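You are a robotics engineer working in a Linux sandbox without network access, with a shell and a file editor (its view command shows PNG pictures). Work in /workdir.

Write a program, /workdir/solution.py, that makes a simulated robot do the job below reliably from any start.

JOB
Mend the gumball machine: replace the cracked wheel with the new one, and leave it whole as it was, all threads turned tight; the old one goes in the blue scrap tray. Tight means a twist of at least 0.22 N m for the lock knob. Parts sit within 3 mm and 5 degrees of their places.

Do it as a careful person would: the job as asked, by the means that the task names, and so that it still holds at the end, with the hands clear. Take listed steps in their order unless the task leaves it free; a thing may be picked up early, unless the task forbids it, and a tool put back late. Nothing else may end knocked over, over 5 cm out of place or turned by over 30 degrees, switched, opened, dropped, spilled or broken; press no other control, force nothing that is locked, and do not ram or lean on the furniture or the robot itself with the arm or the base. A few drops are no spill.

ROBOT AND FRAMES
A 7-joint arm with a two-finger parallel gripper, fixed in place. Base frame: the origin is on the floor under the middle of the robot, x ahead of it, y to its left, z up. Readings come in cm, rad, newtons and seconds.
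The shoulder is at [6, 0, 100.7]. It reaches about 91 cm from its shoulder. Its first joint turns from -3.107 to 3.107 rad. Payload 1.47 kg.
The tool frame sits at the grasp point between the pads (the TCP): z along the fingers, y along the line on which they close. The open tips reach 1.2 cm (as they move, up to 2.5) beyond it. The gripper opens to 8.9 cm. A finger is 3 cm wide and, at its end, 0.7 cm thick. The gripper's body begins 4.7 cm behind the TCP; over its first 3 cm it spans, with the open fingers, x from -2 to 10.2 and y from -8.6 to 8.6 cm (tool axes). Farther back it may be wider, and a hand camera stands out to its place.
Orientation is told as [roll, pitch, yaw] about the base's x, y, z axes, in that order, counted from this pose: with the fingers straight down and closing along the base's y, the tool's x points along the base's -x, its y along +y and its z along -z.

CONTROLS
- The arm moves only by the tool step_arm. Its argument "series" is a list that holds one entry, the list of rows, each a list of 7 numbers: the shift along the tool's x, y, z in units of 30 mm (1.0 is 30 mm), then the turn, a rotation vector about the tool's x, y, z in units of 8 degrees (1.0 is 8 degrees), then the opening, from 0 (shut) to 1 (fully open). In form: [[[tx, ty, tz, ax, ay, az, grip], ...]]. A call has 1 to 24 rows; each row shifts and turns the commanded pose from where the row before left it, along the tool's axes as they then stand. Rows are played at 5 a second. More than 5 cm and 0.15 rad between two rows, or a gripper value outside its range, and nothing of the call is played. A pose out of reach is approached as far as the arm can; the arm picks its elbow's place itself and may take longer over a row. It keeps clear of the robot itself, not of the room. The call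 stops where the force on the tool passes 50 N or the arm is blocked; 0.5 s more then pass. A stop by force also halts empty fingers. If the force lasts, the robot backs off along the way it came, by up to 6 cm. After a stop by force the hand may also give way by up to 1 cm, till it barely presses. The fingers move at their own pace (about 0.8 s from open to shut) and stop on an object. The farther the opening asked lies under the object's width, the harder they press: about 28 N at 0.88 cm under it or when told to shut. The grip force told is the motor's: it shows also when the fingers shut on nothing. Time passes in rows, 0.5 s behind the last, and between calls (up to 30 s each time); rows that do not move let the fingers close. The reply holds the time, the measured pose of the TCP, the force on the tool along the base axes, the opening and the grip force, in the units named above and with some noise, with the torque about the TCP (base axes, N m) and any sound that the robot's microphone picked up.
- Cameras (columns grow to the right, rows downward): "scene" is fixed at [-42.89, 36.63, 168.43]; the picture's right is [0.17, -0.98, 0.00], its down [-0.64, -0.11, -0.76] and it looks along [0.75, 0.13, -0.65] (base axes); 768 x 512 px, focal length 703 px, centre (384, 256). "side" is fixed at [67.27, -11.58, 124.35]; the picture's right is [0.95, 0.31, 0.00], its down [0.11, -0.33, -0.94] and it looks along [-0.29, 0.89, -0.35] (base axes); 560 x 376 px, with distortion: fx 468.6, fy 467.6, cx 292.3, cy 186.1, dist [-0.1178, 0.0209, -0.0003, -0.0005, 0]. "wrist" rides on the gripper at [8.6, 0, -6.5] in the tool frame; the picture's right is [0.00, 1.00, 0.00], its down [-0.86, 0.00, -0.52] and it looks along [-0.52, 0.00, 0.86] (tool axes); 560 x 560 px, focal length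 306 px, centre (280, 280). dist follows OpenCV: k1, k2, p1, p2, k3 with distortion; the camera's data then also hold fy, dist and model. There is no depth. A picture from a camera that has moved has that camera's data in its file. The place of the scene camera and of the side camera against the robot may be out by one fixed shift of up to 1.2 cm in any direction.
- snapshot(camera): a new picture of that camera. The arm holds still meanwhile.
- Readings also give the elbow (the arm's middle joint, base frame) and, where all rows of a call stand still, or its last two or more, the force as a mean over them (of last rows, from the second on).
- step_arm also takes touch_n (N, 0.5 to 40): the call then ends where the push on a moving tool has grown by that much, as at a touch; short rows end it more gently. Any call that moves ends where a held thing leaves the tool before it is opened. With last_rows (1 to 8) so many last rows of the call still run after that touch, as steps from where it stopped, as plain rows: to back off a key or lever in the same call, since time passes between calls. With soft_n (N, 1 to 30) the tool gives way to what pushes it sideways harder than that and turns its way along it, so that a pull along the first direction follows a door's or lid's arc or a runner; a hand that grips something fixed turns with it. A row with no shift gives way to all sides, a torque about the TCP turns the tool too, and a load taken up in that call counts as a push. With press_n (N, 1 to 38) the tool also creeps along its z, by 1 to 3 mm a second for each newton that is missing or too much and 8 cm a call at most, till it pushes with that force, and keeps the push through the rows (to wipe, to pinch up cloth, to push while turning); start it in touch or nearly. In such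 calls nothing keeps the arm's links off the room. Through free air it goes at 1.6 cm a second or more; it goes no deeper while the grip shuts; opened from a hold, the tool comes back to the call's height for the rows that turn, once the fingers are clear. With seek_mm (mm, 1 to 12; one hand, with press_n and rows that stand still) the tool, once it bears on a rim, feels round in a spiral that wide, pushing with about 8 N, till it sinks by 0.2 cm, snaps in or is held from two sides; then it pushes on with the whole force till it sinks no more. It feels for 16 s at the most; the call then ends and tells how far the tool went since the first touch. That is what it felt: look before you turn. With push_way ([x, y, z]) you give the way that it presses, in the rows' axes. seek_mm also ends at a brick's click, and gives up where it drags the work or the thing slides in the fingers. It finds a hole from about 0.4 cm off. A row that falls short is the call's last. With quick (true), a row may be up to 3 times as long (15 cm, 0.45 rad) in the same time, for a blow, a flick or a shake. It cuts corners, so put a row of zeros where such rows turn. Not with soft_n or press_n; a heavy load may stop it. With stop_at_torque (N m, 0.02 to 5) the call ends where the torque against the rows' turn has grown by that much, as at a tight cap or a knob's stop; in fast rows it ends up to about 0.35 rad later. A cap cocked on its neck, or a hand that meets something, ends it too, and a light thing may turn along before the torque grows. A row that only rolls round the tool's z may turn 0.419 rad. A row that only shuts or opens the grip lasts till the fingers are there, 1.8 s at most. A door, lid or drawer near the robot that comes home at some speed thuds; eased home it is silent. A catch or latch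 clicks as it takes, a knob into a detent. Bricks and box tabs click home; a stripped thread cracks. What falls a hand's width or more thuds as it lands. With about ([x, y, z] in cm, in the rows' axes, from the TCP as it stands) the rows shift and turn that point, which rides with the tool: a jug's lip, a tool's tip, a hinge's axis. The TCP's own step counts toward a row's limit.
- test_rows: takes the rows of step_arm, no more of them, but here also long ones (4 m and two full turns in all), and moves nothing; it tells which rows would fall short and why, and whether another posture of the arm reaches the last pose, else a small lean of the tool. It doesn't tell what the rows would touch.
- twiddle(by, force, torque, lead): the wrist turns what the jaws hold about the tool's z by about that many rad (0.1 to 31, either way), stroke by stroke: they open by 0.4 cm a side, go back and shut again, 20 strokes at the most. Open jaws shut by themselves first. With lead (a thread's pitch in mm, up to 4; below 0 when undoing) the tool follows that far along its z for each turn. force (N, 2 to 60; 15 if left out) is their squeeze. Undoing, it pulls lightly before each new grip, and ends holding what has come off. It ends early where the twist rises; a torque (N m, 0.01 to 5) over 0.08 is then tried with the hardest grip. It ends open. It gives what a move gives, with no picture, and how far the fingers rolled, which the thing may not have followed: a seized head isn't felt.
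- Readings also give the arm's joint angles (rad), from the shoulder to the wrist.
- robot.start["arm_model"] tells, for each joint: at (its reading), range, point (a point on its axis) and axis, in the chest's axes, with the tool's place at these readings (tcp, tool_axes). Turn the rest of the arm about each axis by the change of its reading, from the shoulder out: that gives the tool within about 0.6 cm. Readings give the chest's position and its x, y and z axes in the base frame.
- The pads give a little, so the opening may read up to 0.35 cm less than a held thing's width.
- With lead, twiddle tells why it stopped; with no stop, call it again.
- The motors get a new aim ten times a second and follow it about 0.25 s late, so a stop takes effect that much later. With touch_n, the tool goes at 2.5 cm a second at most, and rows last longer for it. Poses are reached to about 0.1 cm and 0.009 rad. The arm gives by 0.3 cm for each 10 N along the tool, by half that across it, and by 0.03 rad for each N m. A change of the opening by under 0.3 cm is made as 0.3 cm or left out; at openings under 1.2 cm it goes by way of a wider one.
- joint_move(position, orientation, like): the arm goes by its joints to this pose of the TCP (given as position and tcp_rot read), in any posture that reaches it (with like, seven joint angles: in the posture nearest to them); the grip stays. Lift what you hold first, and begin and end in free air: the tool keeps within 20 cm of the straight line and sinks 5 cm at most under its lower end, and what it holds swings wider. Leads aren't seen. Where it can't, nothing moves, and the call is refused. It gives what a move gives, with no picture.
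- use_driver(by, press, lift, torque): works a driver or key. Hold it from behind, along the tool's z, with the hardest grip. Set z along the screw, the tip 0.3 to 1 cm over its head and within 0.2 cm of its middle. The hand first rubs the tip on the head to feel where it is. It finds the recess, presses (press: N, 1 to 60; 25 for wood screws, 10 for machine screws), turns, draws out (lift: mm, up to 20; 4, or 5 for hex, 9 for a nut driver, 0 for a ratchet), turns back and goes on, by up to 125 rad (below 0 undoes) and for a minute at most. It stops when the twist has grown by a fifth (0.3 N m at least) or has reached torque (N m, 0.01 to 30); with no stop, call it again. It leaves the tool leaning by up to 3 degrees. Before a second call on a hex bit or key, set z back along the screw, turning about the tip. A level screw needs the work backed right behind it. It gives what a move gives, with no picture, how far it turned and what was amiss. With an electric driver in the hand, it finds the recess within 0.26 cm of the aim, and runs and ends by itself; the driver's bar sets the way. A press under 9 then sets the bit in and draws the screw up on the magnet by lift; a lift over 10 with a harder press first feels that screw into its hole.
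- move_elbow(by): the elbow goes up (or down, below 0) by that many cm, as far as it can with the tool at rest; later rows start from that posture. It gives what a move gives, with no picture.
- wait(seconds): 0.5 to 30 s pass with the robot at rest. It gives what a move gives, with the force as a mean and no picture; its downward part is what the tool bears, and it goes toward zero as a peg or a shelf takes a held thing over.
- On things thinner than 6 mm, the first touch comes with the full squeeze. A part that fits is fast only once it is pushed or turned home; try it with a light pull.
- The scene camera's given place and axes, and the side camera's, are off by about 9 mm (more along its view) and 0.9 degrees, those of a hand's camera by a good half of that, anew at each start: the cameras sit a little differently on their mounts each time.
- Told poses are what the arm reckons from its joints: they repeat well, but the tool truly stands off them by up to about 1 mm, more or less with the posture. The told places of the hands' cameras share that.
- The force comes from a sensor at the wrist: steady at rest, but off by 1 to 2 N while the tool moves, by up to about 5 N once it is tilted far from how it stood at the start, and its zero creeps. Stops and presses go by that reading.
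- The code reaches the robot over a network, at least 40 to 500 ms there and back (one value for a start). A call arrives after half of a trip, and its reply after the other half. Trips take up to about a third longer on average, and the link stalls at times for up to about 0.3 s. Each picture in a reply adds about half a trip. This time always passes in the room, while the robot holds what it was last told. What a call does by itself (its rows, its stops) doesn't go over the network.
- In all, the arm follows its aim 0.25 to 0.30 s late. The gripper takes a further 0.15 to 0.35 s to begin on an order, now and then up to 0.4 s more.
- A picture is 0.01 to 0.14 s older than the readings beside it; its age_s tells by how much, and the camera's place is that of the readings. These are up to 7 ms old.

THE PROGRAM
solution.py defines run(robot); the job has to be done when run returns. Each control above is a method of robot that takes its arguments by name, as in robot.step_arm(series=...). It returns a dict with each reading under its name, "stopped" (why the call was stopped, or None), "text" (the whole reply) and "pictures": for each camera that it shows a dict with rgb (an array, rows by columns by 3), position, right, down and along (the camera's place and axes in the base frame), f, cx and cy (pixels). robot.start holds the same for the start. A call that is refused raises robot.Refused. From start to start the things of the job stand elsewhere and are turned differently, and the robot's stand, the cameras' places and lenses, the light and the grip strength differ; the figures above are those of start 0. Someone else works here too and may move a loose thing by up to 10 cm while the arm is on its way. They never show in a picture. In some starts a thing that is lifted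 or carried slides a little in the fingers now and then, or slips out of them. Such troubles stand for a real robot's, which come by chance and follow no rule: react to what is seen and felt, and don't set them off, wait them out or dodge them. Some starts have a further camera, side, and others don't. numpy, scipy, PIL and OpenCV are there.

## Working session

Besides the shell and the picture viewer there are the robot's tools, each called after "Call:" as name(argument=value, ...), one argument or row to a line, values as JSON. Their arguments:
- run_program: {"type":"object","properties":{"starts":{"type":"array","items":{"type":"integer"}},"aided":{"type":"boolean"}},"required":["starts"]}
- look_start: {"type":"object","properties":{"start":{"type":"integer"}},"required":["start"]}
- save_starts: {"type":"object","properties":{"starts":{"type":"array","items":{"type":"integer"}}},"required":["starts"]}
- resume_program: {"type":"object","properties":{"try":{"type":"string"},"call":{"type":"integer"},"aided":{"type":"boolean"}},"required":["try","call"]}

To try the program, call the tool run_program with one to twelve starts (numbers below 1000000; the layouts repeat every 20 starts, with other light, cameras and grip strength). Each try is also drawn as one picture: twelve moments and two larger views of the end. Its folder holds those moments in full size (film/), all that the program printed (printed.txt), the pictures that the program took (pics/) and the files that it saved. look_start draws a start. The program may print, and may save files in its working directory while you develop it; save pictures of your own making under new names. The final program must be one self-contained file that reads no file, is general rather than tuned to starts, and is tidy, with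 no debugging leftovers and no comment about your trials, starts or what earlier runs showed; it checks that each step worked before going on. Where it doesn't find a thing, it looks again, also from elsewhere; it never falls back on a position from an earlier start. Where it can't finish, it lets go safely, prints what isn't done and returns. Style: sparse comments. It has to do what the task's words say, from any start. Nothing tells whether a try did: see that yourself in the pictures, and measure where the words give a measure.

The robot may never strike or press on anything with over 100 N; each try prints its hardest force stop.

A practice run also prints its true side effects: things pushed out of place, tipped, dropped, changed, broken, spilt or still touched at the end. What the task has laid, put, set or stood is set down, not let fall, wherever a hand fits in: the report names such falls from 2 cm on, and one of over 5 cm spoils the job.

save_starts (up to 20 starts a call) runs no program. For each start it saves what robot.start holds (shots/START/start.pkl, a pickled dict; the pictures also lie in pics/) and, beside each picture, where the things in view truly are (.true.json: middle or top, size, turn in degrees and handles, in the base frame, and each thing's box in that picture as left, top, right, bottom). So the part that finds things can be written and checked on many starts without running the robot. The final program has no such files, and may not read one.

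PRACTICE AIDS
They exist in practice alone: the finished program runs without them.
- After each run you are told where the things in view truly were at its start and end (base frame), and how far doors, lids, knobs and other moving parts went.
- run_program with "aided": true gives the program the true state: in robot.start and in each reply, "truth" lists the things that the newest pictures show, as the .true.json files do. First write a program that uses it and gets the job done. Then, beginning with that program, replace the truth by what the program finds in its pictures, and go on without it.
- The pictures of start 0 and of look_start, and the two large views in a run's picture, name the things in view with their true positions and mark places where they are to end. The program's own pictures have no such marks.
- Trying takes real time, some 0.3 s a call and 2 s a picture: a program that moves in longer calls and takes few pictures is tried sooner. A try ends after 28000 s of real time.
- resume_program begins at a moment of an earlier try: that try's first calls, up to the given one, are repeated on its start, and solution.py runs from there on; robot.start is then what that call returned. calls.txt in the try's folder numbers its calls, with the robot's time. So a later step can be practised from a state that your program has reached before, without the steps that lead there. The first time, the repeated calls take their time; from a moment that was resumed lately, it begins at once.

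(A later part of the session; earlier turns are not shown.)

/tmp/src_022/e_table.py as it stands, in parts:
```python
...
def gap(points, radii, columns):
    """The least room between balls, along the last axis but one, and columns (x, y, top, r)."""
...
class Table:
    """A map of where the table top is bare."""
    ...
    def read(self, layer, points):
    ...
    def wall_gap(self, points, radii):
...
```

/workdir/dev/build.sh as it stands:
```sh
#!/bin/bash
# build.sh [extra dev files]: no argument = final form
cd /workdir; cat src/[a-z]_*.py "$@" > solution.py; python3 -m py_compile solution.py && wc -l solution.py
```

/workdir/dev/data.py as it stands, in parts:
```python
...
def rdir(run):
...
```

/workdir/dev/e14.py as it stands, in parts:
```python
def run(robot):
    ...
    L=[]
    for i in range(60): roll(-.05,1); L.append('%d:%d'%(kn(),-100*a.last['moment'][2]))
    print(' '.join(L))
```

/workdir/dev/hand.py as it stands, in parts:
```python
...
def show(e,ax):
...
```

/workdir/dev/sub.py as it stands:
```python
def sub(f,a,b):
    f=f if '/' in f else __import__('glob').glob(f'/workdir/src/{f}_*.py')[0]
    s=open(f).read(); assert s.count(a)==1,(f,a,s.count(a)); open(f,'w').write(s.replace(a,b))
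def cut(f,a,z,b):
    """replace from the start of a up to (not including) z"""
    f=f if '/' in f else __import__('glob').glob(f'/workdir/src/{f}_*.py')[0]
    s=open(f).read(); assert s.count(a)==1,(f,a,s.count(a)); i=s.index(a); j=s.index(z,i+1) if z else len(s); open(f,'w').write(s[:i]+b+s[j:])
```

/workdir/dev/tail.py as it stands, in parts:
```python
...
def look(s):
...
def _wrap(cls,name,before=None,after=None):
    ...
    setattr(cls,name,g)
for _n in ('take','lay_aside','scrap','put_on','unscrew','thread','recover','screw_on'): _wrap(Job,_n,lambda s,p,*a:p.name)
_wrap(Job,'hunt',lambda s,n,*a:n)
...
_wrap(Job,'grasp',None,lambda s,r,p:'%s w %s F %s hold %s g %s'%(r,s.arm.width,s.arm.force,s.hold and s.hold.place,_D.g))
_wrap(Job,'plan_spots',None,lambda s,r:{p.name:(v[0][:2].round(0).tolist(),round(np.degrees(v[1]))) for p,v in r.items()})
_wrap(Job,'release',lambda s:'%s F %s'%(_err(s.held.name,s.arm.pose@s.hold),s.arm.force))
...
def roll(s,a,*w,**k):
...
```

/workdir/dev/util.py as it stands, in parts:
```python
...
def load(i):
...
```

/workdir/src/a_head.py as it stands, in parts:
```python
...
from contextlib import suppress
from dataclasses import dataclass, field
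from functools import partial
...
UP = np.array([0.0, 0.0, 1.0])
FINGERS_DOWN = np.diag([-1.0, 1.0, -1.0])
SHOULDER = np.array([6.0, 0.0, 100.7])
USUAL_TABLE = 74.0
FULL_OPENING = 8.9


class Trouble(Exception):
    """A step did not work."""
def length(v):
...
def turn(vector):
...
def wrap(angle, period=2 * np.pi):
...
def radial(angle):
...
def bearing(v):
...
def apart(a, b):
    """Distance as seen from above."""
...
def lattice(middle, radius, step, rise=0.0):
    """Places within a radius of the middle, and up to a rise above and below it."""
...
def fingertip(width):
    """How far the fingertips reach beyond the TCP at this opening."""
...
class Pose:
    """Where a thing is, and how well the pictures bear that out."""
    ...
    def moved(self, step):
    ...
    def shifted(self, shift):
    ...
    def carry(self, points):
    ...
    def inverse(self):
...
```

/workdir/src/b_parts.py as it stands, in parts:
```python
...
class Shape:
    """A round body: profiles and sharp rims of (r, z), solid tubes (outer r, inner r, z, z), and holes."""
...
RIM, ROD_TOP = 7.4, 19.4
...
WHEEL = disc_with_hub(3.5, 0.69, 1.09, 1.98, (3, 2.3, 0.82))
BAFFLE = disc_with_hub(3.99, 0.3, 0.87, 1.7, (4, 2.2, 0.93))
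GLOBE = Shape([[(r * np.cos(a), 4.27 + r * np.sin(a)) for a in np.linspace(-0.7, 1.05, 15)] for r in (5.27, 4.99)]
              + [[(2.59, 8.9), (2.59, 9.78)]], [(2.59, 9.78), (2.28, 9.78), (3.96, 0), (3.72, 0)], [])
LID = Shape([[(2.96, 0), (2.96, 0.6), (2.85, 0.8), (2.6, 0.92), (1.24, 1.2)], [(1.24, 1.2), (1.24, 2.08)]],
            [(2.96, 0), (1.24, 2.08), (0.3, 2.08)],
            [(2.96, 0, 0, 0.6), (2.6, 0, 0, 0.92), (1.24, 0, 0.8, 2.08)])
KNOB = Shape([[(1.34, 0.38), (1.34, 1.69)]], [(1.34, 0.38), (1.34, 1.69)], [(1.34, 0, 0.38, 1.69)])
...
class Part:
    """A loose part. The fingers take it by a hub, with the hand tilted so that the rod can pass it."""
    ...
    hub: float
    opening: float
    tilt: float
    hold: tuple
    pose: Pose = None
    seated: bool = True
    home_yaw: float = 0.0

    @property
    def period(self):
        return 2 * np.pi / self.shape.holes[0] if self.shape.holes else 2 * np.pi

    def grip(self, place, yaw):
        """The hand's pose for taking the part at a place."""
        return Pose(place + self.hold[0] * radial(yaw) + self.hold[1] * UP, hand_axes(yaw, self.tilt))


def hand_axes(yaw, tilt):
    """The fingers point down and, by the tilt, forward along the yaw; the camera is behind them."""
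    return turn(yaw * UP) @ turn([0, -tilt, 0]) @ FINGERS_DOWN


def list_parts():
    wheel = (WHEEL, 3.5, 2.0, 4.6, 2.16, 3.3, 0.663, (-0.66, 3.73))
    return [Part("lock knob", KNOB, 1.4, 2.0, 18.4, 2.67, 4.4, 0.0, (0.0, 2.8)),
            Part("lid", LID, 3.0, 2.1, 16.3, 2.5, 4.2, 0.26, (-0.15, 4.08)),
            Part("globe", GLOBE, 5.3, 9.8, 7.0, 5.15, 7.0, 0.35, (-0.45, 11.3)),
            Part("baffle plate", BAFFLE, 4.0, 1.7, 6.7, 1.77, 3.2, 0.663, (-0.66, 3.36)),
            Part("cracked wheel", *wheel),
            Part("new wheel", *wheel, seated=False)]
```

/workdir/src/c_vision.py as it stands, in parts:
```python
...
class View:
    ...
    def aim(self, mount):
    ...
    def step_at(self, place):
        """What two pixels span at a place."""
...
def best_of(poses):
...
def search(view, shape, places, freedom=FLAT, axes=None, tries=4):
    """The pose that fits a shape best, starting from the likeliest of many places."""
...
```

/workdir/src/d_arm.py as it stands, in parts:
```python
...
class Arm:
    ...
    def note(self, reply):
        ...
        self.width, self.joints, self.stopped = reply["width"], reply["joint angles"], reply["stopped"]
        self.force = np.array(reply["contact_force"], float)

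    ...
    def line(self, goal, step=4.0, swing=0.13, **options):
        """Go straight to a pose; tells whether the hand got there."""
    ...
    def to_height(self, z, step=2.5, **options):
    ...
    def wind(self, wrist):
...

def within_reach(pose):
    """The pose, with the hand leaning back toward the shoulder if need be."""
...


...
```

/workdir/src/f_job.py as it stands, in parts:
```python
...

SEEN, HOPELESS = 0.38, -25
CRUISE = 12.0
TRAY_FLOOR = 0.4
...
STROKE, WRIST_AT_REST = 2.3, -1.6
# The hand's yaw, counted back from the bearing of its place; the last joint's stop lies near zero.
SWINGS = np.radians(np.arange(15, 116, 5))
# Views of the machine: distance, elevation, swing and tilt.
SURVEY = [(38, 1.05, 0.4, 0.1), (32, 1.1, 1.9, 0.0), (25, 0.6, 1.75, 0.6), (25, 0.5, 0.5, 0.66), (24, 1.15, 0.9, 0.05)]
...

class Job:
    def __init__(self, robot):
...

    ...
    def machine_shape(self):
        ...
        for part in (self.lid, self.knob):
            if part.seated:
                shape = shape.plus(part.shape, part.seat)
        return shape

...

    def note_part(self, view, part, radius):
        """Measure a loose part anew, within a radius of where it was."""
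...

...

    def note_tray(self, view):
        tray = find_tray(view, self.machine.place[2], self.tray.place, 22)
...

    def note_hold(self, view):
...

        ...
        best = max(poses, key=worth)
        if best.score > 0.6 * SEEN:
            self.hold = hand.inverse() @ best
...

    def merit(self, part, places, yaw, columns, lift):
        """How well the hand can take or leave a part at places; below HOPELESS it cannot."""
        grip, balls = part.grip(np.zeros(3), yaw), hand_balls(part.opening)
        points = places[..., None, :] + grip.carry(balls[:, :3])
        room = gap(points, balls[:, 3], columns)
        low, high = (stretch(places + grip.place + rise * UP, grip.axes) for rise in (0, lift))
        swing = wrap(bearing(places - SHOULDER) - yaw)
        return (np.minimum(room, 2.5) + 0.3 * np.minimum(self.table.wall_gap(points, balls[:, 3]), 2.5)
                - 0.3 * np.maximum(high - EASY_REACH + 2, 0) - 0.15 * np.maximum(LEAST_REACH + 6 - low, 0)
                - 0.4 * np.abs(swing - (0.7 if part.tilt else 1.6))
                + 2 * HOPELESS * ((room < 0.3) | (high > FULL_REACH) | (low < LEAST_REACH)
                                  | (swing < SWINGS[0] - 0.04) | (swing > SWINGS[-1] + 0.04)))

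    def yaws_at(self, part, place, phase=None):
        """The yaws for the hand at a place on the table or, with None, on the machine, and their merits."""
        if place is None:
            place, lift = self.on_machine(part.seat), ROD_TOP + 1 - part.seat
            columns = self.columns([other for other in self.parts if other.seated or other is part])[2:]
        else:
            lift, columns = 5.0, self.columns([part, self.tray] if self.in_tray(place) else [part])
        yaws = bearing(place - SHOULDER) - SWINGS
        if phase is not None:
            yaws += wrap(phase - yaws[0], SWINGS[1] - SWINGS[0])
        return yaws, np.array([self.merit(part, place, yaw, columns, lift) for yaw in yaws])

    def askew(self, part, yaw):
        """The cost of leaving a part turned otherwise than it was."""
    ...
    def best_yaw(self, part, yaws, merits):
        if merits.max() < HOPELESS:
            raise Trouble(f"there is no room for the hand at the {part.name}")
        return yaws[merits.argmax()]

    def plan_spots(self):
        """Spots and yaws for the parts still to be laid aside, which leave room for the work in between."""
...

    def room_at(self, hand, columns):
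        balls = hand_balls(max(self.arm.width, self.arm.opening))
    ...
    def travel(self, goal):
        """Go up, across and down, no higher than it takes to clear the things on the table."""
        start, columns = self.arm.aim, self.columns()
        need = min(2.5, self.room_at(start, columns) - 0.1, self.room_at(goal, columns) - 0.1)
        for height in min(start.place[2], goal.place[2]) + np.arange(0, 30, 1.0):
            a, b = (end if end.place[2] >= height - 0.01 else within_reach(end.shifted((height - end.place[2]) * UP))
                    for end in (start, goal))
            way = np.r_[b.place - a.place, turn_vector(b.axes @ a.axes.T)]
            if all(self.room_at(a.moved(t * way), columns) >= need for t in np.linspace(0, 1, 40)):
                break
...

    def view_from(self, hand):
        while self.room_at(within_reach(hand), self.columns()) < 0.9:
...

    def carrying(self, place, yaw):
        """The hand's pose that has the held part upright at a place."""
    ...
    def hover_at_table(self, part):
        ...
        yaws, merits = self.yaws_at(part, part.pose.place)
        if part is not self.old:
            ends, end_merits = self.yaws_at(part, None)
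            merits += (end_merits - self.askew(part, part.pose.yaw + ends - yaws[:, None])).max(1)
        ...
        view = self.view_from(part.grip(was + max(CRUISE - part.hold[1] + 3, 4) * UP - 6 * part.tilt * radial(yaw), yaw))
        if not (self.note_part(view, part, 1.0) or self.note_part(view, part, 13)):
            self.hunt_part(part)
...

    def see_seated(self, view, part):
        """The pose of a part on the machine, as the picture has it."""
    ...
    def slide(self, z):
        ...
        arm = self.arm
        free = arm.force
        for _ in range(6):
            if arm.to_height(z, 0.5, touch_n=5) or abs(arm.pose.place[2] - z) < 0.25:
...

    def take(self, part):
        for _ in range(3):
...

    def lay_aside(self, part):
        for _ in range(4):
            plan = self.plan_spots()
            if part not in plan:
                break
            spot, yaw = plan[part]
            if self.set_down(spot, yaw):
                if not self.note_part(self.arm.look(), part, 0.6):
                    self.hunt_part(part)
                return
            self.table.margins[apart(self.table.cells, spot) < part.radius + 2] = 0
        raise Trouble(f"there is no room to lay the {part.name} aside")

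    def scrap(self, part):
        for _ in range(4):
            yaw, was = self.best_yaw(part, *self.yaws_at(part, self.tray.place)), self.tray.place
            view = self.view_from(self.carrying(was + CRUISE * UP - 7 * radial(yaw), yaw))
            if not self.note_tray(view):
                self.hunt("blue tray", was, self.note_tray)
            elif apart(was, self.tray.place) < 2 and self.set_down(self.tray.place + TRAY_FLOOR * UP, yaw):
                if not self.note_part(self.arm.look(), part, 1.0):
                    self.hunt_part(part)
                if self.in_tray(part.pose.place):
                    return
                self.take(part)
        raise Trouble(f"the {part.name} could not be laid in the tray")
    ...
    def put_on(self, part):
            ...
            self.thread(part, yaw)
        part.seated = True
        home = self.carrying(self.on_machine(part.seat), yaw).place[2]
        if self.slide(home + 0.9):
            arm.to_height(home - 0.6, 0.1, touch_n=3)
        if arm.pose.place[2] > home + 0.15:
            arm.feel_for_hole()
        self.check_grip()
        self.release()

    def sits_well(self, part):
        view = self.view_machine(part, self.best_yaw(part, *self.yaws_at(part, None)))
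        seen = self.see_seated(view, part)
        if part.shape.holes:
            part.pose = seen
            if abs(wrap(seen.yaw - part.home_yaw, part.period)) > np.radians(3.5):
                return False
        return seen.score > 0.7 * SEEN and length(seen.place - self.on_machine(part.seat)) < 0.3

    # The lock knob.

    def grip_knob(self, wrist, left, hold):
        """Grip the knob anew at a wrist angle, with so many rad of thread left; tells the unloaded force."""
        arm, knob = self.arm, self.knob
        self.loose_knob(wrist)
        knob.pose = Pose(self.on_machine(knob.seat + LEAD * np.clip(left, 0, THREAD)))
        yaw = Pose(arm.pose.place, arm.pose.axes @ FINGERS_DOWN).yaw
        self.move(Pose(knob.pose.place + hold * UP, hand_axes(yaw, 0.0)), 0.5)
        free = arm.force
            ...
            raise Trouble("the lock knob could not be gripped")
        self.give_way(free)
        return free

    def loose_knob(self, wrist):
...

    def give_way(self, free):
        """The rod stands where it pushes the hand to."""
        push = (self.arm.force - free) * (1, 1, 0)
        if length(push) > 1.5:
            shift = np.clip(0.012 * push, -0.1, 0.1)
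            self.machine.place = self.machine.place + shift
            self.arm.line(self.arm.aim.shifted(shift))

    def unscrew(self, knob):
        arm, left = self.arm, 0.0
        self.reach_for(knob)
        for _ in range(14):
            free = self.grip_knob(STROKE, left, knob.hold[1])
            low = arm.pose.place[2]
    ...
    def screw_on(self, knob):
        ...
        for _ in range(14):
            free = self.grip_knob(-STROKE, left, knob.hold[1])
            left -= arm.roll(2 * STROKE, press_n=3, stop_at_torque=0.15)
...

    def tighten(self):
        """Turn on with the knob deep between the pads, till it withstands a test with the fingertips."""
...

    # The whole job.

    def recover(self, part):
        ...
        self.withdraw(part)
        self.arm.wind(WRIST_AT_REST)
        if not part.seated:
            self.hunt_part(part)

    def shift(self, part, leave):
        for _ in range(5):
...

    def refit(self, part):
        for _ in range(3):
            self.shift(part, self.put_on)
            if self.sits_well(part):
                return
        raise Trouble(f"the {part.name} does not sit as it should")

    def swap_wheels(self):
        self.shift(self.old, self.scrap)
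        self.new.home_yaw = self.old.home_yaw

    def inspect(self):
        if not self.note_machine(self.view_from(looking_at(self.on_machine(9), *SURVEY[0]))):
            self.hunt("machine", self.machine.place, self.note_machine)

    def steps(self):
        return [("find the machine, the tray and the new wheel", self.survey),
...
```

View /tmp/a.png

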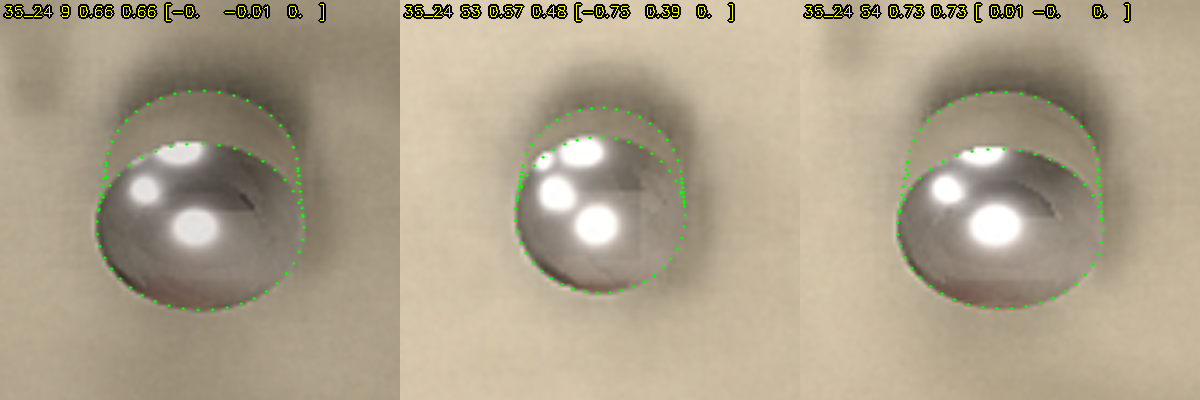

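```bash
cd /workdir && cat > /tmp/e3.py <<'EOF'
import sys; sys.path.insert(0,'dev')
from sub import *
cut('b','GLOBE = Shape','LID = Shape','''GLOBE = Shape([[(r * np.cos(a), 4.27 + r * np.sin(a)) for a in np.linspace(-0.7, 1.05, 15)]
               for r in (5.27, 5.06, 4.82)] + [[(2.59, 8.9), (2.59, 9.78)]],
              [(2.59, 9.78), (2.28, 9.78), (2.5, 8.74), (3.9, 0.55), (3.66, 0.75), (3.96, 0), (3.72, 0)], [])
''')
sub('b','''    pose: Pose = None
    seated: bool = True
''','''    seen: float = SEEN
    pose: Pose = None
    seated: bool = True
''')
sub('b','''(-0.45, 11.3)),''','''(-0.45, 11.3), seen=0.65 * SEEN),''')
sub('a','''FULL_OPENING = 8.9
''','''FULL_OPENING = 8.9
# The share of a thing's edges that a picture has to show.
SEEN = 0.38
''')
sub('f','SEEN, HOPELESS = 0.38, -25\n','HOPELESS = -25\n')
cut('f','    def note_part(self','    def note_tray','''    def note_part(self, view, part, radius=13.0):
        """Measure a loose part anew, within a radius of where it was."""
        middle = np.r_[part.pose.place[:2], self.machine.place[2]]
        places = lattice(middle, radius, max(0.15, view.step_at(middle)))
        places[:, 2] += TRAY_FLOOR * self.in_tray(places)
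        places = places[gap(places[:, None], part.radius - 2.5, self.columns([part, self.tray])) > 0]
        pose = best_of(search(view, part.shape, places[apart(places, middle) <= near], axes=turn(part.pose.yaw * UP))
                       for near in (0.2, 1.5, radius))
        if pose.score > part.seen:
            part.pose = pose
        return pose.score > part.seen

''')
cut('f','''        if not (self.note_part(view, part, 1.0) or''','    def see_seated','''        if not self.note_part(view, part):
            self.hunt_part(part)
        elif apart(was, part.pose.place) < 1.5:
            self.travel(within_reach(part.grip(part.pose.place + 4.5 * UP, yaw)))
            if self.note_part(self.arm.look(), part) and apart(was, part.pose.place) < 1.5:
                return yaw
        return None

    def reach_for(self, part):
        """Bring the open fingers round a part's hub."""
        arm = self.arm
        arm.opening = part.opening
        for _ in range(6):
            yaw = self.hover_at_machine(part) if part.seated else self.hover_at_table(part)
            if yaw is None:
                continue
            was, grip = part.pose.place, part.grip(part.pose.place, yaw)
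            above = grip.shifted(min(2.0, FULL_REACH - stretch(grip.place, grip.axes) + 1) * UP)
            if arm.line(above, 0.5, touch_n=8) and arm.line(grip, 0.5, touch_n=5):
                if part.seated or not self.note_part(arm.look(), part) or apart(was, part.pose.place) < 0.15:
                    return
                if apart(was, part.pose.place) < 0.8 and arm.line(part.grip(part.pose.place, yaw), 0.3, touch_n=5):
                    return
            self.withdraw(part)
        raise Trouble(f"the fingers did not get round the {part.name}")

''')
sub('f','if not self.note_part(self.arm.look(), part, 0.6):','if not self.note_part(self.arm.look(), part):')
sub('f','if not self.note_part(self.arm.look(), part, 1.0):','if not self.note_part(self.arm.look(), part):')
sub('f','if best.score > 0.6 * SEEN:','if best.score > 0.6 * part.seen:')
cut('f','''        part.seated = True
        home = self.carrying''','    # The lock knob','''        part.seated = True
        self.seat(part)

    def seat(self, part):
        """Lower the held part along the rod till it bears, and let go."""
        arm = self.arm
        home = self.on_machine(part.seat)[2] - (arm.pose.axes @ self.hold.place)[2]
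        if arm.pose.place[2] < home + 1 or self.slide(home + 0.9):
            arm.to_height(home - 0.6, 0.1, touch_n=3)
        if arm.pose.place[2] > home + 0.15:
            arm.feel_for_hole()
        self.check_grip()
        self.release()

    def align(self, part):
        """Turn a part on its seat, till its holes stand as they stood."""
        arm = self.arm
        self.grip(part)
        seen = self.see_seated(arm.look(), part)
        error = wrap(part.home_yaw - (seen if seen.score > part.seen else part.pose).yaw, part.period)
        rod = Pose(part.pose.place)
        arm.line(rod.moved(np.r_[0.2 * UP, np.clip(error, -0.4, 0.4) * UP]) @ rod.inverse() @ arm.aim, 0.2, 0.05, touch_n=8)
        self.seat(part)

''')
cut('f','''    def take(self, part):''','''        if part.seated:
            if not self.slide''','''    def grip(self, part):
        for _ in range(3):
            self.reach_for(part)
            if self.grasp(part):
                return
            self.withdraw(part)
        raise Trouble(f"the {part.name} could not be gripped")

    def take(self, part):
        self.grip(part)
''')
cut('f','''    def refit(self''','    def swap_wheels','''    def refit(self, part):
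        """Put a part on, and set it right till it is seen to sit well."""
        self.shift(part, self.put_on)
        for attempt in range(6):
            view = self.view_machine(part, self.best_yaw(part, *self.yaws_at(part, None)))
            seen = self.see_seated(view, part)
            if seen.score < 0.8 * part.seen or length(seen.place - self.on_machine(part.seat)) > 0.35:
                self.shift(part, self.put_on)
            elif part.shape.holes and abs(wrap(seen.yaw - part.home_yaw, part.period)) > np.radians(2.5 + attempt):
                with suppress(Slipped):
                    self.align(part)
            else:
                return
        raise Trouble(f"the {part.name} does not sit as it should")

''')
cut('f','''    def give_way(self''','    def unscrew','''    def give_way(self, free):
        """The rod stands where it pushes the hand to."""
        for _ in range(6):
            push = (self.arm.force - free) * (1, 1, 0)
            if length(push) < 1.8:
                break
            shift = 0.012 * push * min(1, 6 / length(push))
            self.machine.place = self.machine.place + shift
            self.arm.line(self.arm.aim.shifted(shift))

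''')
cut('f','''    def tighten(self''','    # The whole job','''    def twist_knob(self, wrist, hold, angle, limit=5.0):
        """Turn the seated knob on in short steps; tells whether the twist has reached a limit."""
        arm = self.arm
        free, slack = self.grip_knob(wrist, 0.0, hold)
        for _ in range(round(angle / 0.12)):
            arm.roll(0.12, 0.045, stop_at_torque=float(np.clip(limit - arm.twist + slack, 0.05, 5.0)))
            if arm.stopped:
                return True
            self.give_way(free)
        return False

    def tighten(self):
        """Turn on with the knob deep between the pads, till it withstands a test with the fingertips."""
        knob, deep = self.knob, 1.9
        self.twist_knob(WRIST_AT_REST - 0.6, deep, 0.6)
        for test in (1.35, 1.25, 1.15):
            self.twist_knob(WRIST_AT_REST, deep, 0.6)
            tight = self.twist_knob(WRIST_AT_REST + 0.6, knob.hold[1], 0.85, test * TIGHT)
            if tight:
                break
        self.loose_knob(WRIST_AT_REST)
        self.withdraw(knob)
        if not tight:
            raise Trouble("the lock knob does not get tight")

''')
sub('f','''tells the unloaded force."""''','''tells the unloaded readings."""''')
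sub('f','''        free = arm.force
        if not self.grasp(knob)''','''        free, slack = arm.force, arm.twist
        if not self.grasp(knob)''')
sub('f','''        self.give_way(free)
        return free
''','''        self.give_way(free)
        return free, slack
''')
sub('f','free = self.grip_knob(STROKE','free, _ = self.grip_knob(STROKE')
sub('f','free = self.grip_knob(-STROKE','free, _ = self.grip_knob(-STROKE')
sub('d','''self.force = np.array(reply["contact_force"], float)''','''self.force, self.twist = np.array(reply["contact_force"], float), reply["moment"][2]''')
sub('/workdir/dev/tail.py',"'recover','screw_on')","'recover','screw_on','align')")
EOF
python3 /tmp/e3.py && dev/build.sh dev/tail.py; cat > dev/mc.py <<'EOF'
import sys; sys.path.insert(0,'/workdir/dev')
from data import *
rng=np.random.default_rng(0)
def job_of(run):
    mid,bare,mar,walls,c=pickle.load(open(rdir(run)+'/table.pkl','rb'))
    j=Job.__new__(Job); j.parts=list_parts(); j.knob,j.lid,j.globe,j.baffle,j.old,j.new=j.parts; j.held=None
    j.machine=Pose(mid); T=j.table=Table(mid); T.bare,T.margins,T.walls=bare,mar,walls
    d=c[2,:2]-c[6,:2]; j.tray=Pose(np.r_[c[6,:2],mid[2]],turn((bearing(d)-np.pi/4)*UP)); j.new.pose=Pose(np.r_[c[-1,:2],mid[2]])
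    return j
def park(j):
    for p in j.parts[:4]:
        plan=j.plan_spots(); p.pose=Pose(plan[p][0]); p.seated=False
    j.old.pose=Pose(j.tray.place+0.4*UP); j.old.seated=False
def trial(j,ok):
    out={}
    for p in (j.new,j.baffle,j.globe,j.lid,j.knob):
        home=p.pose.place; n=bad=0
        for _ in range(150):
            q=home+rng.uniform(3,10)*radial(rng.uniform(0,6.283))
            if gap(q[None],p.radius,j.columns([p]))<0.3 or j.table.read(j.table.margins,q)<p.radius*0.7: continue
            n+=1; bad+=not ok(j,p,q)
        out[p.name[:4]]=bad/max(n,1); p.seated=True
    return out
if __name__=='__main__':
    tot=[]
    for run in sys.argv[1:]:
        j=job_of(run); park(j); d=[round(float(apart(p.pose.place,SHOULDER))) for p in (j.new,j.baffle,j.globe,j.lid,j.knob)]
        o=trial(j,lambda j,p,q:j.yaws_at(p,q)[1].max()>HOPELESS); print(run,d,np.array(list(o.values()))); tot.append(list(o.values()))
    print(np.mean(tot,0))
EOF
python3 dev/mc.py 35_{20,21,22,23,24,25,28,29,31,34,38,39} 31_10 2>&1 | tail -15
```

```text
1435 solution.py
35_20 [68, 78, 78, 60, 64] [0.   0.   0.67 0.   0.1 ]
35_21 [65, 74, 75, 56, 66] [0.   0.11 0.23 0.   0.36]
35_22 [56, 67, 66, 46, 52] [0.44 0.   0.   0.   0.07]
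35_23 [47, 57, 66, 61, 63] [0.   0.   0.   0.   0.01]
35_24 [70, 80, 78, 61, 66] [0.   0.24 0.53 0.   0.16]
35_25 [47, 56, 61, 48, 66] [0.   0.   0.   0.   0.34]
35_28 [59, 70, 68, 49, 47] [0.   0.   0.   0.   0.09]
35_29 [66, 76, 74, 57, 52] [0.   0.34 0.1  0.   0.62]
35_31 [45, 46, 58, 61, 38] [0.  0.  0.  0.1 0.5]
35_34 [50, 62, 62, 70, 46] [0.   0.   0.   0.   0.03]
35_38 [52, 68, 62, 43, 65] [0.   0.   0.   0.   0.15]
35_39 [51, 61, 64, 52, 51] [0.   0.   0.   0.   0.59]
31_10 [70, 79, 78, 61, 66] [0.   0.34 0.67 0.   0.14]
[0.03 0.08 0.17 0.01 0.24]
```

```bash
cd /workdir && cat > /tmp/e4.py <<'EOF'
import sys; sys.path.insert(0,'dev')
from sub import *
cut('b','''    opening: float
    tilt: float''','def hand_axes','''    opening: float
    low: float
    usual_tilt: float
    tilt: float = None
    seen: float = SEEN
    pose: Pose = None
    seated: bool = True
    home_yaw: float = 0.0

    def __post_init__(self):
        self.tilt = self.usual_tilt

    @property
    def period(self):
        return 2 * np.pi / self.shape.holes[0] if self.shape.holes else 2 * np.pi

    @property
    def hold(self):
        """The TCP's height over the part's underside, with the fingers' lowest corner at the height low."""
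        return self.low + 1.5 * np.sin(abs(self.tilt)) + fingertip(self.hub) * np.cos(self.tilt)

    @property
    def swings(self):
        """The hand's least, best and greatest yaw, counted back from the bearing of its place.

        The last joint's stop lies near zero. A tilt below zero is for the hand turned half round.
        """
        return np.radians((15, 40, 115) if self.tilt > 0 else (80, 180, 280) if self.tilt < 0 else (15, 90, 280))

    def grip(self, place, yaw):
        """The hand's pose for taking the part at a place."""
        return Pose(place - self.tilt * radial(yaw) + self.hold * UP, hand_axes(yaw, self.tilt))


''')
cut('b','def list_parts',None,'''def hand_yaw(hand):
    return Pose(hand.place, hand.axes @ FINGERS_DOWN).yaw


def list_parts():
    wheel = (WHEEL, 3.5, 2.0, 4.6, 2.16, 3.3, 0.8, 0.663)
    return [Part("lock knob", KNOB, 1.4, 2.0, 18.4, 2.67, 4.4, 0.29, 0.0),
            Part("lid", LID, 3.0, 2.1, 16.3, 2.5, 4.2, 1.26, 0.26),
            Part("globe", GLOBE, 5.3, 9.8, 7.0, 5.15, 7.0, 8.66, 0.35, seen=0.65 * SEEN),
            Part("baffle plate", BAFFLE, 4.0, 1.7, 6.7, 1.77, 3.2, 0.43, 0.663),
            Part("cracked wheel", *wheel),
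            Part("new wheel", *wheel, seated=False)]


''')
s=open('src/f_job.py').read().replace('.hold[1]','.hold'); open('src/f_job.py','w').write(s)
cut('f','''# The hand's yaw, counted back''','# Views of the machine','''YAW_STEP = np.radians(5)
OTHER_TILTS = (0.0, -0.4, -0.8)
''')
sub('f','''class Job:''','''class Cramped(Trouble):
    """There is no room or reach for the hand."""


class Job:''')
sub('a','import dataclass, field','import dataclass, field, replace')
cut('f','    def merit(self','    def askew','''    def merit(self, part, places, yaw, columns, lift):
        """How well the hand can take or leave a part at places; below HOPELESS it cannot."""
        grip, balls = part.grip(np.zeros(3), yaw), hand_balls(part.opening)
        points = places[..., None, :] + grip.carry(balls[:, :3])
        room = gap(points, balls[:, 3], columns)
        low, high = (stretch(places + grip.place + rise * UP, grip.axes) for rise in (0, lift))
        swing, (least, best, most) = swing_at(places, yaw), part.swings
        hopeless = ((room < 0.3) | (np.maximum(low, high) > FULL_REACH) | (low < LEAST_REACH)
                    | (swing < least - 0.04) | (swing > most + 0.04))
        return (np.minimum(room, 2.5) + 0.3 * np.minimum(self.table.wall_gap(points, balls[:, 3]), 2.5)
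                - 0.3 * np.maximum(high - EASY_REACH + 2, 0) - 0.15 * np.maximum(LEAST_REACH + 6 - low, 0)
                - 0.4 * np.abs(swing - best) + 2 * HOPELESS * hopeless)

    def yaws_at(self, part, place, phase=None):
        """The yaws for the hand at a place on the table or, with None, on the machine, and their merits."""
        if place is None:
            place, lift = self.on_machine(part.seat), ROD_TOP + 1 - part.seat
            columns = self.columns([other for other in self.parts if other.seated or other is part])[2:]
        else:
            lift, columns = 3.0, self.columns([part, self.tray] if self.in_tray(place) else [part])
        yaws = bearing(place - SHOULDER) - np.arange(part.swings[0], part.swings[2] + 0.01, YAW_STEP)
        if phase is not None:
            yaws += wrap(phase - yaws[0], YAW_STEP)
        return yaws, np.array([self.merit(part, place, yaw, columns, lift) for yaw in yaws])

''')
sub('f','raise Trouble(f"there is no room for the hand at','raise Cramped(f"there is no room for the hand at')
cut('f','    def plan_spots(self','    def room_at','''    def find_spot(self, wanted):
        """A spot for a part that leaves room for the work in between, and for the parts that come after it."""
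        jobs, parts = [(self.globe, None), (self.old, None)], [wanted]
        if self.old.seated:
            jobs += [(self.old, self.tray.place), (self.new, self.new.pose.place)]
            parts = [part for part in (self.globe, self.baffle, self.lid, self.knob) if part.seated or part is wanted]
        work, columns = [], self.columns([wanted])
        for part, place in jobs:
            yaws, merits = self.yaws_at(part, place)
            work.append((part, part.grip(self.on_machine(part.seat) if place is None else place, yaws[merits.argmax()])))
        for part in parts:
            usual, spots = replace(part), self.table.spots(part.radius + 0.8)
            spots = spots[gap(spots[:, None], part.radius, columns) > 1.0]
            if not len(spots):
                continue
            worth = (np.minimum(gap(spots[:, None], part.radius, columns), 3) * 0.6
                     + np.minimum(self.table.read(self.table.margins, spots) - part.radius, 4) * 0.6
                     - 0.04 * apart(spots, self.machine.place) - 0.1 * np.maximum(apart(spots, SHOULDER) - 62, 0))
            for other, hand in work:
                balls = hand_balls(other.opening)
                room = [gap(hand.carry(balls[:, :3]), balls[:, 3], np.r_[spot + part.height * UP, part.radius][None])
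                        for spot in spots]
                worth += 1.5 * np.minimum(np.array(room) - 2.5, 0)
            yaws = np.radians(np.arange(-90, 90, 10))
            merits = np.array([worth + self.merit(usual, spots, yaw, columns, 5.0) for yaw in yaws])
            k, j = np.unravel_index(merits.argmax(), merits.shape)
            if merits[k, j] > HOPELESS:
                if part is wanted:
                    return spots[j]
                columns = np.vstack([columns, np.r_[spots[j] + part.height * UP, part.radius]])
                work.append((part, usual.grip(spots[j], yaws[k])))
        raise Trouble(f"there is no room to lay the {wanted.name} aside")

''')
cut('f','    def lay_aside(self','    def scrap','''    def lay_aside(self, part):
        for _ in range(4):
            spot = self.find_spot(part)
            yaws, merits = self.yaws_at(part, spot)
            if merits.max() > HOPELESS and self.set_down(spot, yaws[merits.argmax()]):
                if not self.note_part(self.arm.look(), part):
                    self.hunt_part(part)
                return
            self.table.margins[apart(self.table.cells, spot) < part.radius + 2] = 0
        raise Trouble(f"the {part.name} could not be laid aside")

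    def bring_out(self, part):
        """Move a loose part to where it can be taken as usual, with the hand tilted any way that fits."""
        def best_merit(tilt):
            part.tilt = tilt
            return self.yaws_at(part, part.pose.place)[1].max()

        try:
            part.tilt = max(OTHER_TILTS, key=best_merit)
            self.take(part)
            self.lay_aside(part)
        finally:
            part.tilt = part.usual_tilt

''')
sub('f','''        if part is not self.old:
            ends,''','''        if part is not self.old and part.tilt == part.usual_tilt:
            ends,''')
cut('f','''        start, columns = self.arm.aim, self.columns()
        need =''','''        need =''','''        start, columns = self.arm.aim, self.columns()
        swings = [swing_at(end.place, hand_yaw(end)) for end in (start, goal)]
        if abs(swings[0] - swings[1]) > 2.5:
            middle = (start.place + goal.place) / 2 + 6 * UP
            self.travel(self.raised(Pose(middle, hand_axes(bearing(middle - SHOULDER) - np.mean(swings), 0.0))))
            start = self.arm.aim
''')
cut('f','    def view_from(self','    def carrying','''    def raised(self, hand):
        """A pose, within reach and above whatever is in its way."""
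        while self.room_at(within_reach(hand), self.columns()) < 0.9:
            hand = hand.shifted(0.5 * UP)
        return within_reach(hand)

    def view_from(self, hand):
        self.travel(self.raised(hand))
        return self.arm.look()

''')
sub('f','''        yaw = Pose(arm.pose.place, arm.pose.axes @ FINGERS_DOWN).yaw
        self.move(Pose(knob.pose.place + hold * UP, hand_axes(yaw, 0.0)), 0.5)''','''        self.move(Pose(knob.pose.place + hold * UP, hand_axes(hand_yaw(arm.pose), 0.0)), 0.5)''')
sub('f','''        self.arm.wind(WRIST_AT_REST)
        if not part.seated:
            self.hunt_part''','''        if not part.seated:
            self.hunt_part''')
cut('f','    def shift(self','    def refit','''    def fetch(self, part):
        try:
            self.unscrew(part) if part is self.knob and part.seated else self.take(part)
        except Cramped:
            if part.seated:
                raise
            self.bring_out(part)
            self.take(part)

    def shift(self, part, leave):
        for _ in range(5):
            try:
                self.fetch(part)
                return leave(part)
            except Slipped as trouble:
                print(f"Once more: {trouble}.")
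                self.recover(part)
        raise Trouble(f"the {part.name} keeps slipping")

''')
sub('d','''def within_reach(pose):''','''def swing_at(places, yaw):
    return wrap(bearing(places - SHOULDER) - yaw - 2.8) + 2.8


def within_reach(pose):''')
sub('/workdir/dev/tail.py',"'screw_on','align')","'screw_on','align','bring_out')")
sub('/workdir/dev/tail.py',"_wrap(Job,'plan_spots',None,lambda s,r:{p.name:(v[0][:2].round(0).tolist(),round(np.degrees(v[1]))) for p,v in r.items()})","_wrap(Job,'find_spot',None,lambda s,r,p:r)")
sub('/workdir/dev/mc.py',"plan=j.plan_spots(); p.pose=Pose(plan[p][0]); p.seated=False","p.seated=False; j.held=p; s=j.find_spot(p); j.held=None; p.pose=Pose(s)")
sub('/workdir/dev/mc.py',"o=trial(j,lambda j,p,q:j.yaws_at(p,q)[1].max()>HOPELESS); print(run,d,np.array(list(o.values()))); tot.append(list(o.values()))","""o=list(trial(j,lambda j,p,q:j.yaws_at(p,q)[1].max()>HOPELESS).values())
        for p in (j.new,j.baffle,j.globe,j.lid,j.knob): p.seated=False
        def anyok(j,p,q):
            r=False
            for p.tilt in (p.usual_tilt,*OTHER_TILTS):
                r=r or j.yaws_at(p,q)[1].max()>HOPELESS
            p.tilt=p.usual_tilt; return r
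        o+=list(trial(j,anyok).values()); print(run,d,np.array(o)); tot.append(o)""")
sub('/workdir/dev/mc.py',"range(150)","range(60)")
EOF
python3 /tmp/e4.py && dev/build.sh dev/tail.py; python3 -c "
import sys; sys.path.insert(0,'dev')
from data import *
print([round(p.hold,2) for p in list_parts()])"; time python3 dev/mc.py 35_{20,21,22,23,24,25,28,29,31,34,38,39} 31_10 2>&1 | tail -15
```

```text
1492 solution.py
[np.float64(2.8), np.float64(4.08), np.float64(11.3), np.float64(3.36), np.float64(3.73), np.float64(3.73)]
35_20 [68, 78, 78, 60, 64] [0.   0.   0.66 0.   0.11 0.   0.   0.   0.   0.07]
35_21 [65, 74, 75, 56, 66] [0.   0.24 0.36 0.   0.25 0.   0.   0.   0.   0.  ]
35_22 [56, 67, 66, 47, 52] [0.4  0.   0.   0.   0.02 0.   0.   0.   0.   0.02]
35_23 [47, 61, 64, 54, 52] [0. 0. 0. 0. 0. 0. 0. 0. 0. 0.]
35_24 [70, 68, 78, 61, 57] [0.   0.   0.7  0.   0.27 0.   0.   0.   0.   0.  ]
35_25 [47, 56, 61, 48, 47] [0.   0.   0.   0.   0.28 0.   0.   0.   0.   0.  ]
35_28 [59, 46, 67, 66, 47] [0.   0.   0.   0.   0.   0.   0.   0.   0.   0.02]
35_29 [66, 76, 74, 57, 52] [0.   0.3  0.06 0.   0.25 0.   0.   0.   0.   0.05]
35_31 [45, 46, 58, 61, 38] [0.   0.   0.   0.17 0.26 0.   0.   0.   0.03 0.  ]
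35_34 [50, 60, 61, 63, 46] [0.   0.   0.   0.   0.06 0.   0.   0.   0.   0.  ]
35_38 [52, 67, 61, 43, 65] [0.   0.   0.   0.   0.17 0.   0.   0.   0.   0.  ]
35_39 [51, 61, 64, 52, 51] [0.   0.   0.   0.   0.4  0.   0.   0.   0.   0.07]
31_10 [70, 79, 78, 61, 66] [0.   0.28 0.5  0.   0.19 0.   0.05 0.   0.   0.  ]
[0.03 0.06 0.18 0.01 0.17 0.   0.   0.   0.   0.02]
real	0m28.983s
user	0m28.722s
sys	0m0.450s
```

```bash
cd /workdir && cat dev/build.sh && wc -l src/*.py && cat src/a_head.py src/b_parts.py
```

```text
#!/bin/bash
# build.sh [extra dev files]: no argument = final form
cd /workdir; cat src/[a-z]_*.py "$@" > solution.py; python3 -m py_compile solution.py && wc -l solution.py
  108 src/a_head.py
  104 src/b_parts.py
  288 src/c_vision.py
  123 src/d_arm.py
   63 src/e_table.py
  727 src/f_job.py
 1413 total
"""Mend the gumball machine: strip it down to the wheel, swap that, and build it up again.

Lengths are in cm. A part's own frame has its origin in the middle of its underside.
"""
from contextlib import suppress
from dataclasses import dataclass, field, replace
from functools import partial

import cv2
import numpy as np
from scipy.optimize import least_squares
from scipy.spatial.transform import Rotation

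UP = np.array([0.0, 0.0, 1.0])
FINGERS_DOWN = np.diag([-1.0, 1.0, -1.0])
SHOULDER = np.array([6.0, 0.0, 100.7])
USUAL_TABLE = 74.0
FULL_OPENING = 8.9
# The share of a thing's edges that a picture has to show.
SEEN = 0.38


class Trouble(Exception):
    """A step did not work."""


def length(v):
    return np.linalg.norm(v, axis=-1)


def unit(v):
    return v / (length(v)[..., None] + 1e-12)


def turn(vector):
    return Rotation.from_rotvec(vector).as_matrix()


def turn_vector(matrix):
    return Rotation.from_matrix(matrix).as_rotvec()


def wrap(angle, period=2 * np.pi):
    return (angle + period / 2) % period - period / 2


def radial(angle):
    return np.stack([np.cos(angle), np.sin(angle), np.zeros_like(angle)], -1)


def bearing(v):
    return np.arctan2(v[..., 1], v[..., 0])


def apart(a, b):
    """Distance as seen from above."""
    return length((a - b)[..., :2])


def righting(axis):
    """The least turn that stands this axis upright."""
    return turn(unit(np.cross(axis, UP)) * np.arccos(np.clip(axis[2], -1, 1)))


def lattice(middle, radius, step, rise=0.0):
    """Places within a radius of the middle, and up to a rise above and below it."""
    across = np.arange(-int(radius / step), int(radius / step) + 1) * step
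    heights = np.arange(-int(rise / step), int(rise / step) + 1) * step
    offsets = np.stack(np.meshgrid(across, across, heights), -1).reshape(-1, 3)
    return middle + offsets[length(offsets[:, :2]) <= radius]


def fingertip(width):
    """How far the fingertips reach beyond the TCP at this opening."""
    return np.interp(width, [0, 2, 3.5, 5.1, 7, 8.9], [2.55, 2.55, 2.46, 2.27, 1.85, 1.21])


@dataclass(eq=False)
class Pose:
    """Where a thing is, and how well the pictures bear that out."""
    place: np.ndarray
    axes: np.ndarray = field(default_factory=lambda: np.eye(3))
    score: float = 0.0

    def moved(self, step):
        return Pose(self.place + step[:3], turn(step[3:6]) @ self.axes)

    def shifted(self, shift):
        return Pose(self.place + shift, self.axes)

    def carry(self, points):
        return points @ self.axes.T + self.place

    def inverse(self):
        return Pose(-self.place @ self.axes, self.axes.T)

    def __matmul__(self, other):
        return Pose(self.carry(other.place), self.axes @ other.axes)

    @property
    def yaw(self):
        return float(bearing(righting(self.axes[:, 2]) @ self.axes[:, 0]))

    @property
    def lean(self):
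        return float(np.arccos(np.clip(self.axes[2, 2], -1, 1)))


# ---------------------------------------------------------------- the parts

@dataclass
class Shape:
    """A round body: profiles and sharp rims of (r, z), solid tubes (outer r, inner r, z, z), and holes."""
    profiles: list
    rims: list
    solids: list
    holes: tuple = None

    def plus(self, other, height):
        return Shape(self.profiles + [[(r, z + height) for r, z in line] for line in other.profiles],
                     self.rims + [(r, z + height) for r, z in other.rims],
                     self.solids + [(a, b, c + height, d + height) for a, b, c, d in other.solids])

    def plain(self):
        return Shape(self.profiles, self.rims, self.solids)


def disc_with_hub(radius, thick, hub, top, holes):
    return Shape([[(radius, 0), (radius, thick)], [(hub, thick), (hub, top)]],
                 [(radius, 0), (radius, thick), (hub, top), (0.3, top)],
                 [(radius, 0, 0, thick), (hub, 0, thick - 0.1, top)], (*holes, thick))


RIM, ROD_TOP = 7.4, 19.4
BODY = Shape([[(5.76, 0.05), (5.76, 0.6), (5.14, 1.5), (4.74, 2.7), (4.61, 3.9), (4.58, 5.1), (4.58, RIM)],
              [(0.26, 8.6), (0.26, ROD_TOP - 0.1)]],
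             [(5.76, 0.05), (4.58, RIM), (4.18, RIM)],
             [(5.76, 0, 0, 0.6), (5.4, 0, 0, 1.1), (5.14, 0, 0, 1.5), (4.92, 0, 0, 2.1), (4.74, 0, 0, 2.7),
              (4.58, 0, 0, 4.6), (4.58, 4.18, 4.5, RIM)])
WHEEL = disc_with_hub(3.5, 0.69, 1.09, 1.98, (3, 2.3, 0.82))
BAFFLE = disc_with_hub(3.99, 0.3, 0.87, 1.7, (4, 2.2, 0.93))
GLOBE = Shape([[(r * np.cos(a), 4.27 + r * np.sin(a)) for a in np.linspace(-0.7, 1.05, 15)]
               for r in (5.27, 5.06, 4.82)] + [[(2.59, 8.9), (2.59, 9.78)]],
              [(2.59, 9.78), (2.28, 9.78), (2.5, 8.74), (3.9, 0.55), (3.66, 0.75), (3.96, 0), (3.72, 0)], [])
LID = Shape([[(2.96, 0), (2.96, 0.6), (2.85, 0.8), (2.6, 0.92), (1.24, 1.2)], [(1.24, 1.2), (1.24, 2.08)]],
            [(2.96, 0), (1.24, 2.08), (0.3, 2.08)],
            [(2.96, 0, 0, 0.6), (2.6, 0, 0, 0.92), (1.24, 0, 0.8, 2.08)])
KNOB = Shape([[(1.34, 0.38), (1.34, 1.69)]], [(1.34, 0.38), (1.34, 1.69)], [(1.34, 0, 0.38, 1.69)])


@dataclass(eq=False)
class Part:
    """A loose part. The fingers take it by a hub, with the hand tilted so that the rod can pass it."""
    name: str
    shape: Shape
    radius: float
    height: float
    seat: float
    hub: float
    opening: float
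    low: float
    usual_tilt: float
    tilt: float = None
    seen: float = SEEN
    pose: Pose = None
    seated: bool = True
    home_yaw: float = 0.0

    def __post_init__(self):
        self.tilt = self.usual_tilt

    @property
    def period(self):
        return 2 * np.pi / self.shape.holes[0] if self.shape.holes else 2 * np.pi

    @property
    def hold(self):
        """The TCP's height over the part's underside, with the fingers' lowest corner at the height low."""
        return self.low + 1.5 * np.sin(abs(self.tilt)) + fingertip(self.hub) * np.cos(self.tilt)

    @property
    def swings(self):
        """The hand's least, best and greatest yaw, counted back from the bearing of its place.

        The last joint's stop lies near zero. A tilt below zero is for the hand turned half round.
        """
        return np.radians((15, 40, 115) if self.tilt > 0 else (80, 180, 280) if self.tilt < 0 else (15, 90, 280))

    def grip(self, place, yaw):
        """The hand's pose for taking the part at a place."""
        return Pose(place - self.tilt * radial(yaw) + self.hold * UP, hand_axes(yaw, self.tilt))


def hand_axes(yaw, tilt):
    """The fingers point down and, by the tilt, forward along the yaw; the camera is behind them."""
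    return turn(yaw * UP) @ turn([0, -tilt, 0]) @ FINGERS_DOWN


def hand_yaw(hand):
    return Pose(hand.place, hand.axes @ FINGERS_DOWN).yaw


def list_parts():
    wheel = (WHEEL, 3.5, 2.0, 4.6, 2.16, 3.3, 0.8, 0.663)
    return [Part("lock knob", KNOB, 1.4, 2.0, 18.4, 2.67, 4.4, 0.29, 0.0),
            Part("lid", LID, 3.0, 2.1, 16.3, 2.5, 4.2, 1.26, 0.26),
            Part("globe", GLOBE, 5.3, 9.8, 7.0, 5.15, 7.0, 8.66, 0.35, seen=0.65 * SEEN),
            Part("baffle plate", BAFFLE, 4.0, 1.7, 6.7, 1.77, 3.2, 0.43, 0.663),
            Part("cracked wheel", *wheel),
            Part("new wheel", *wheel, seated=False)]
```

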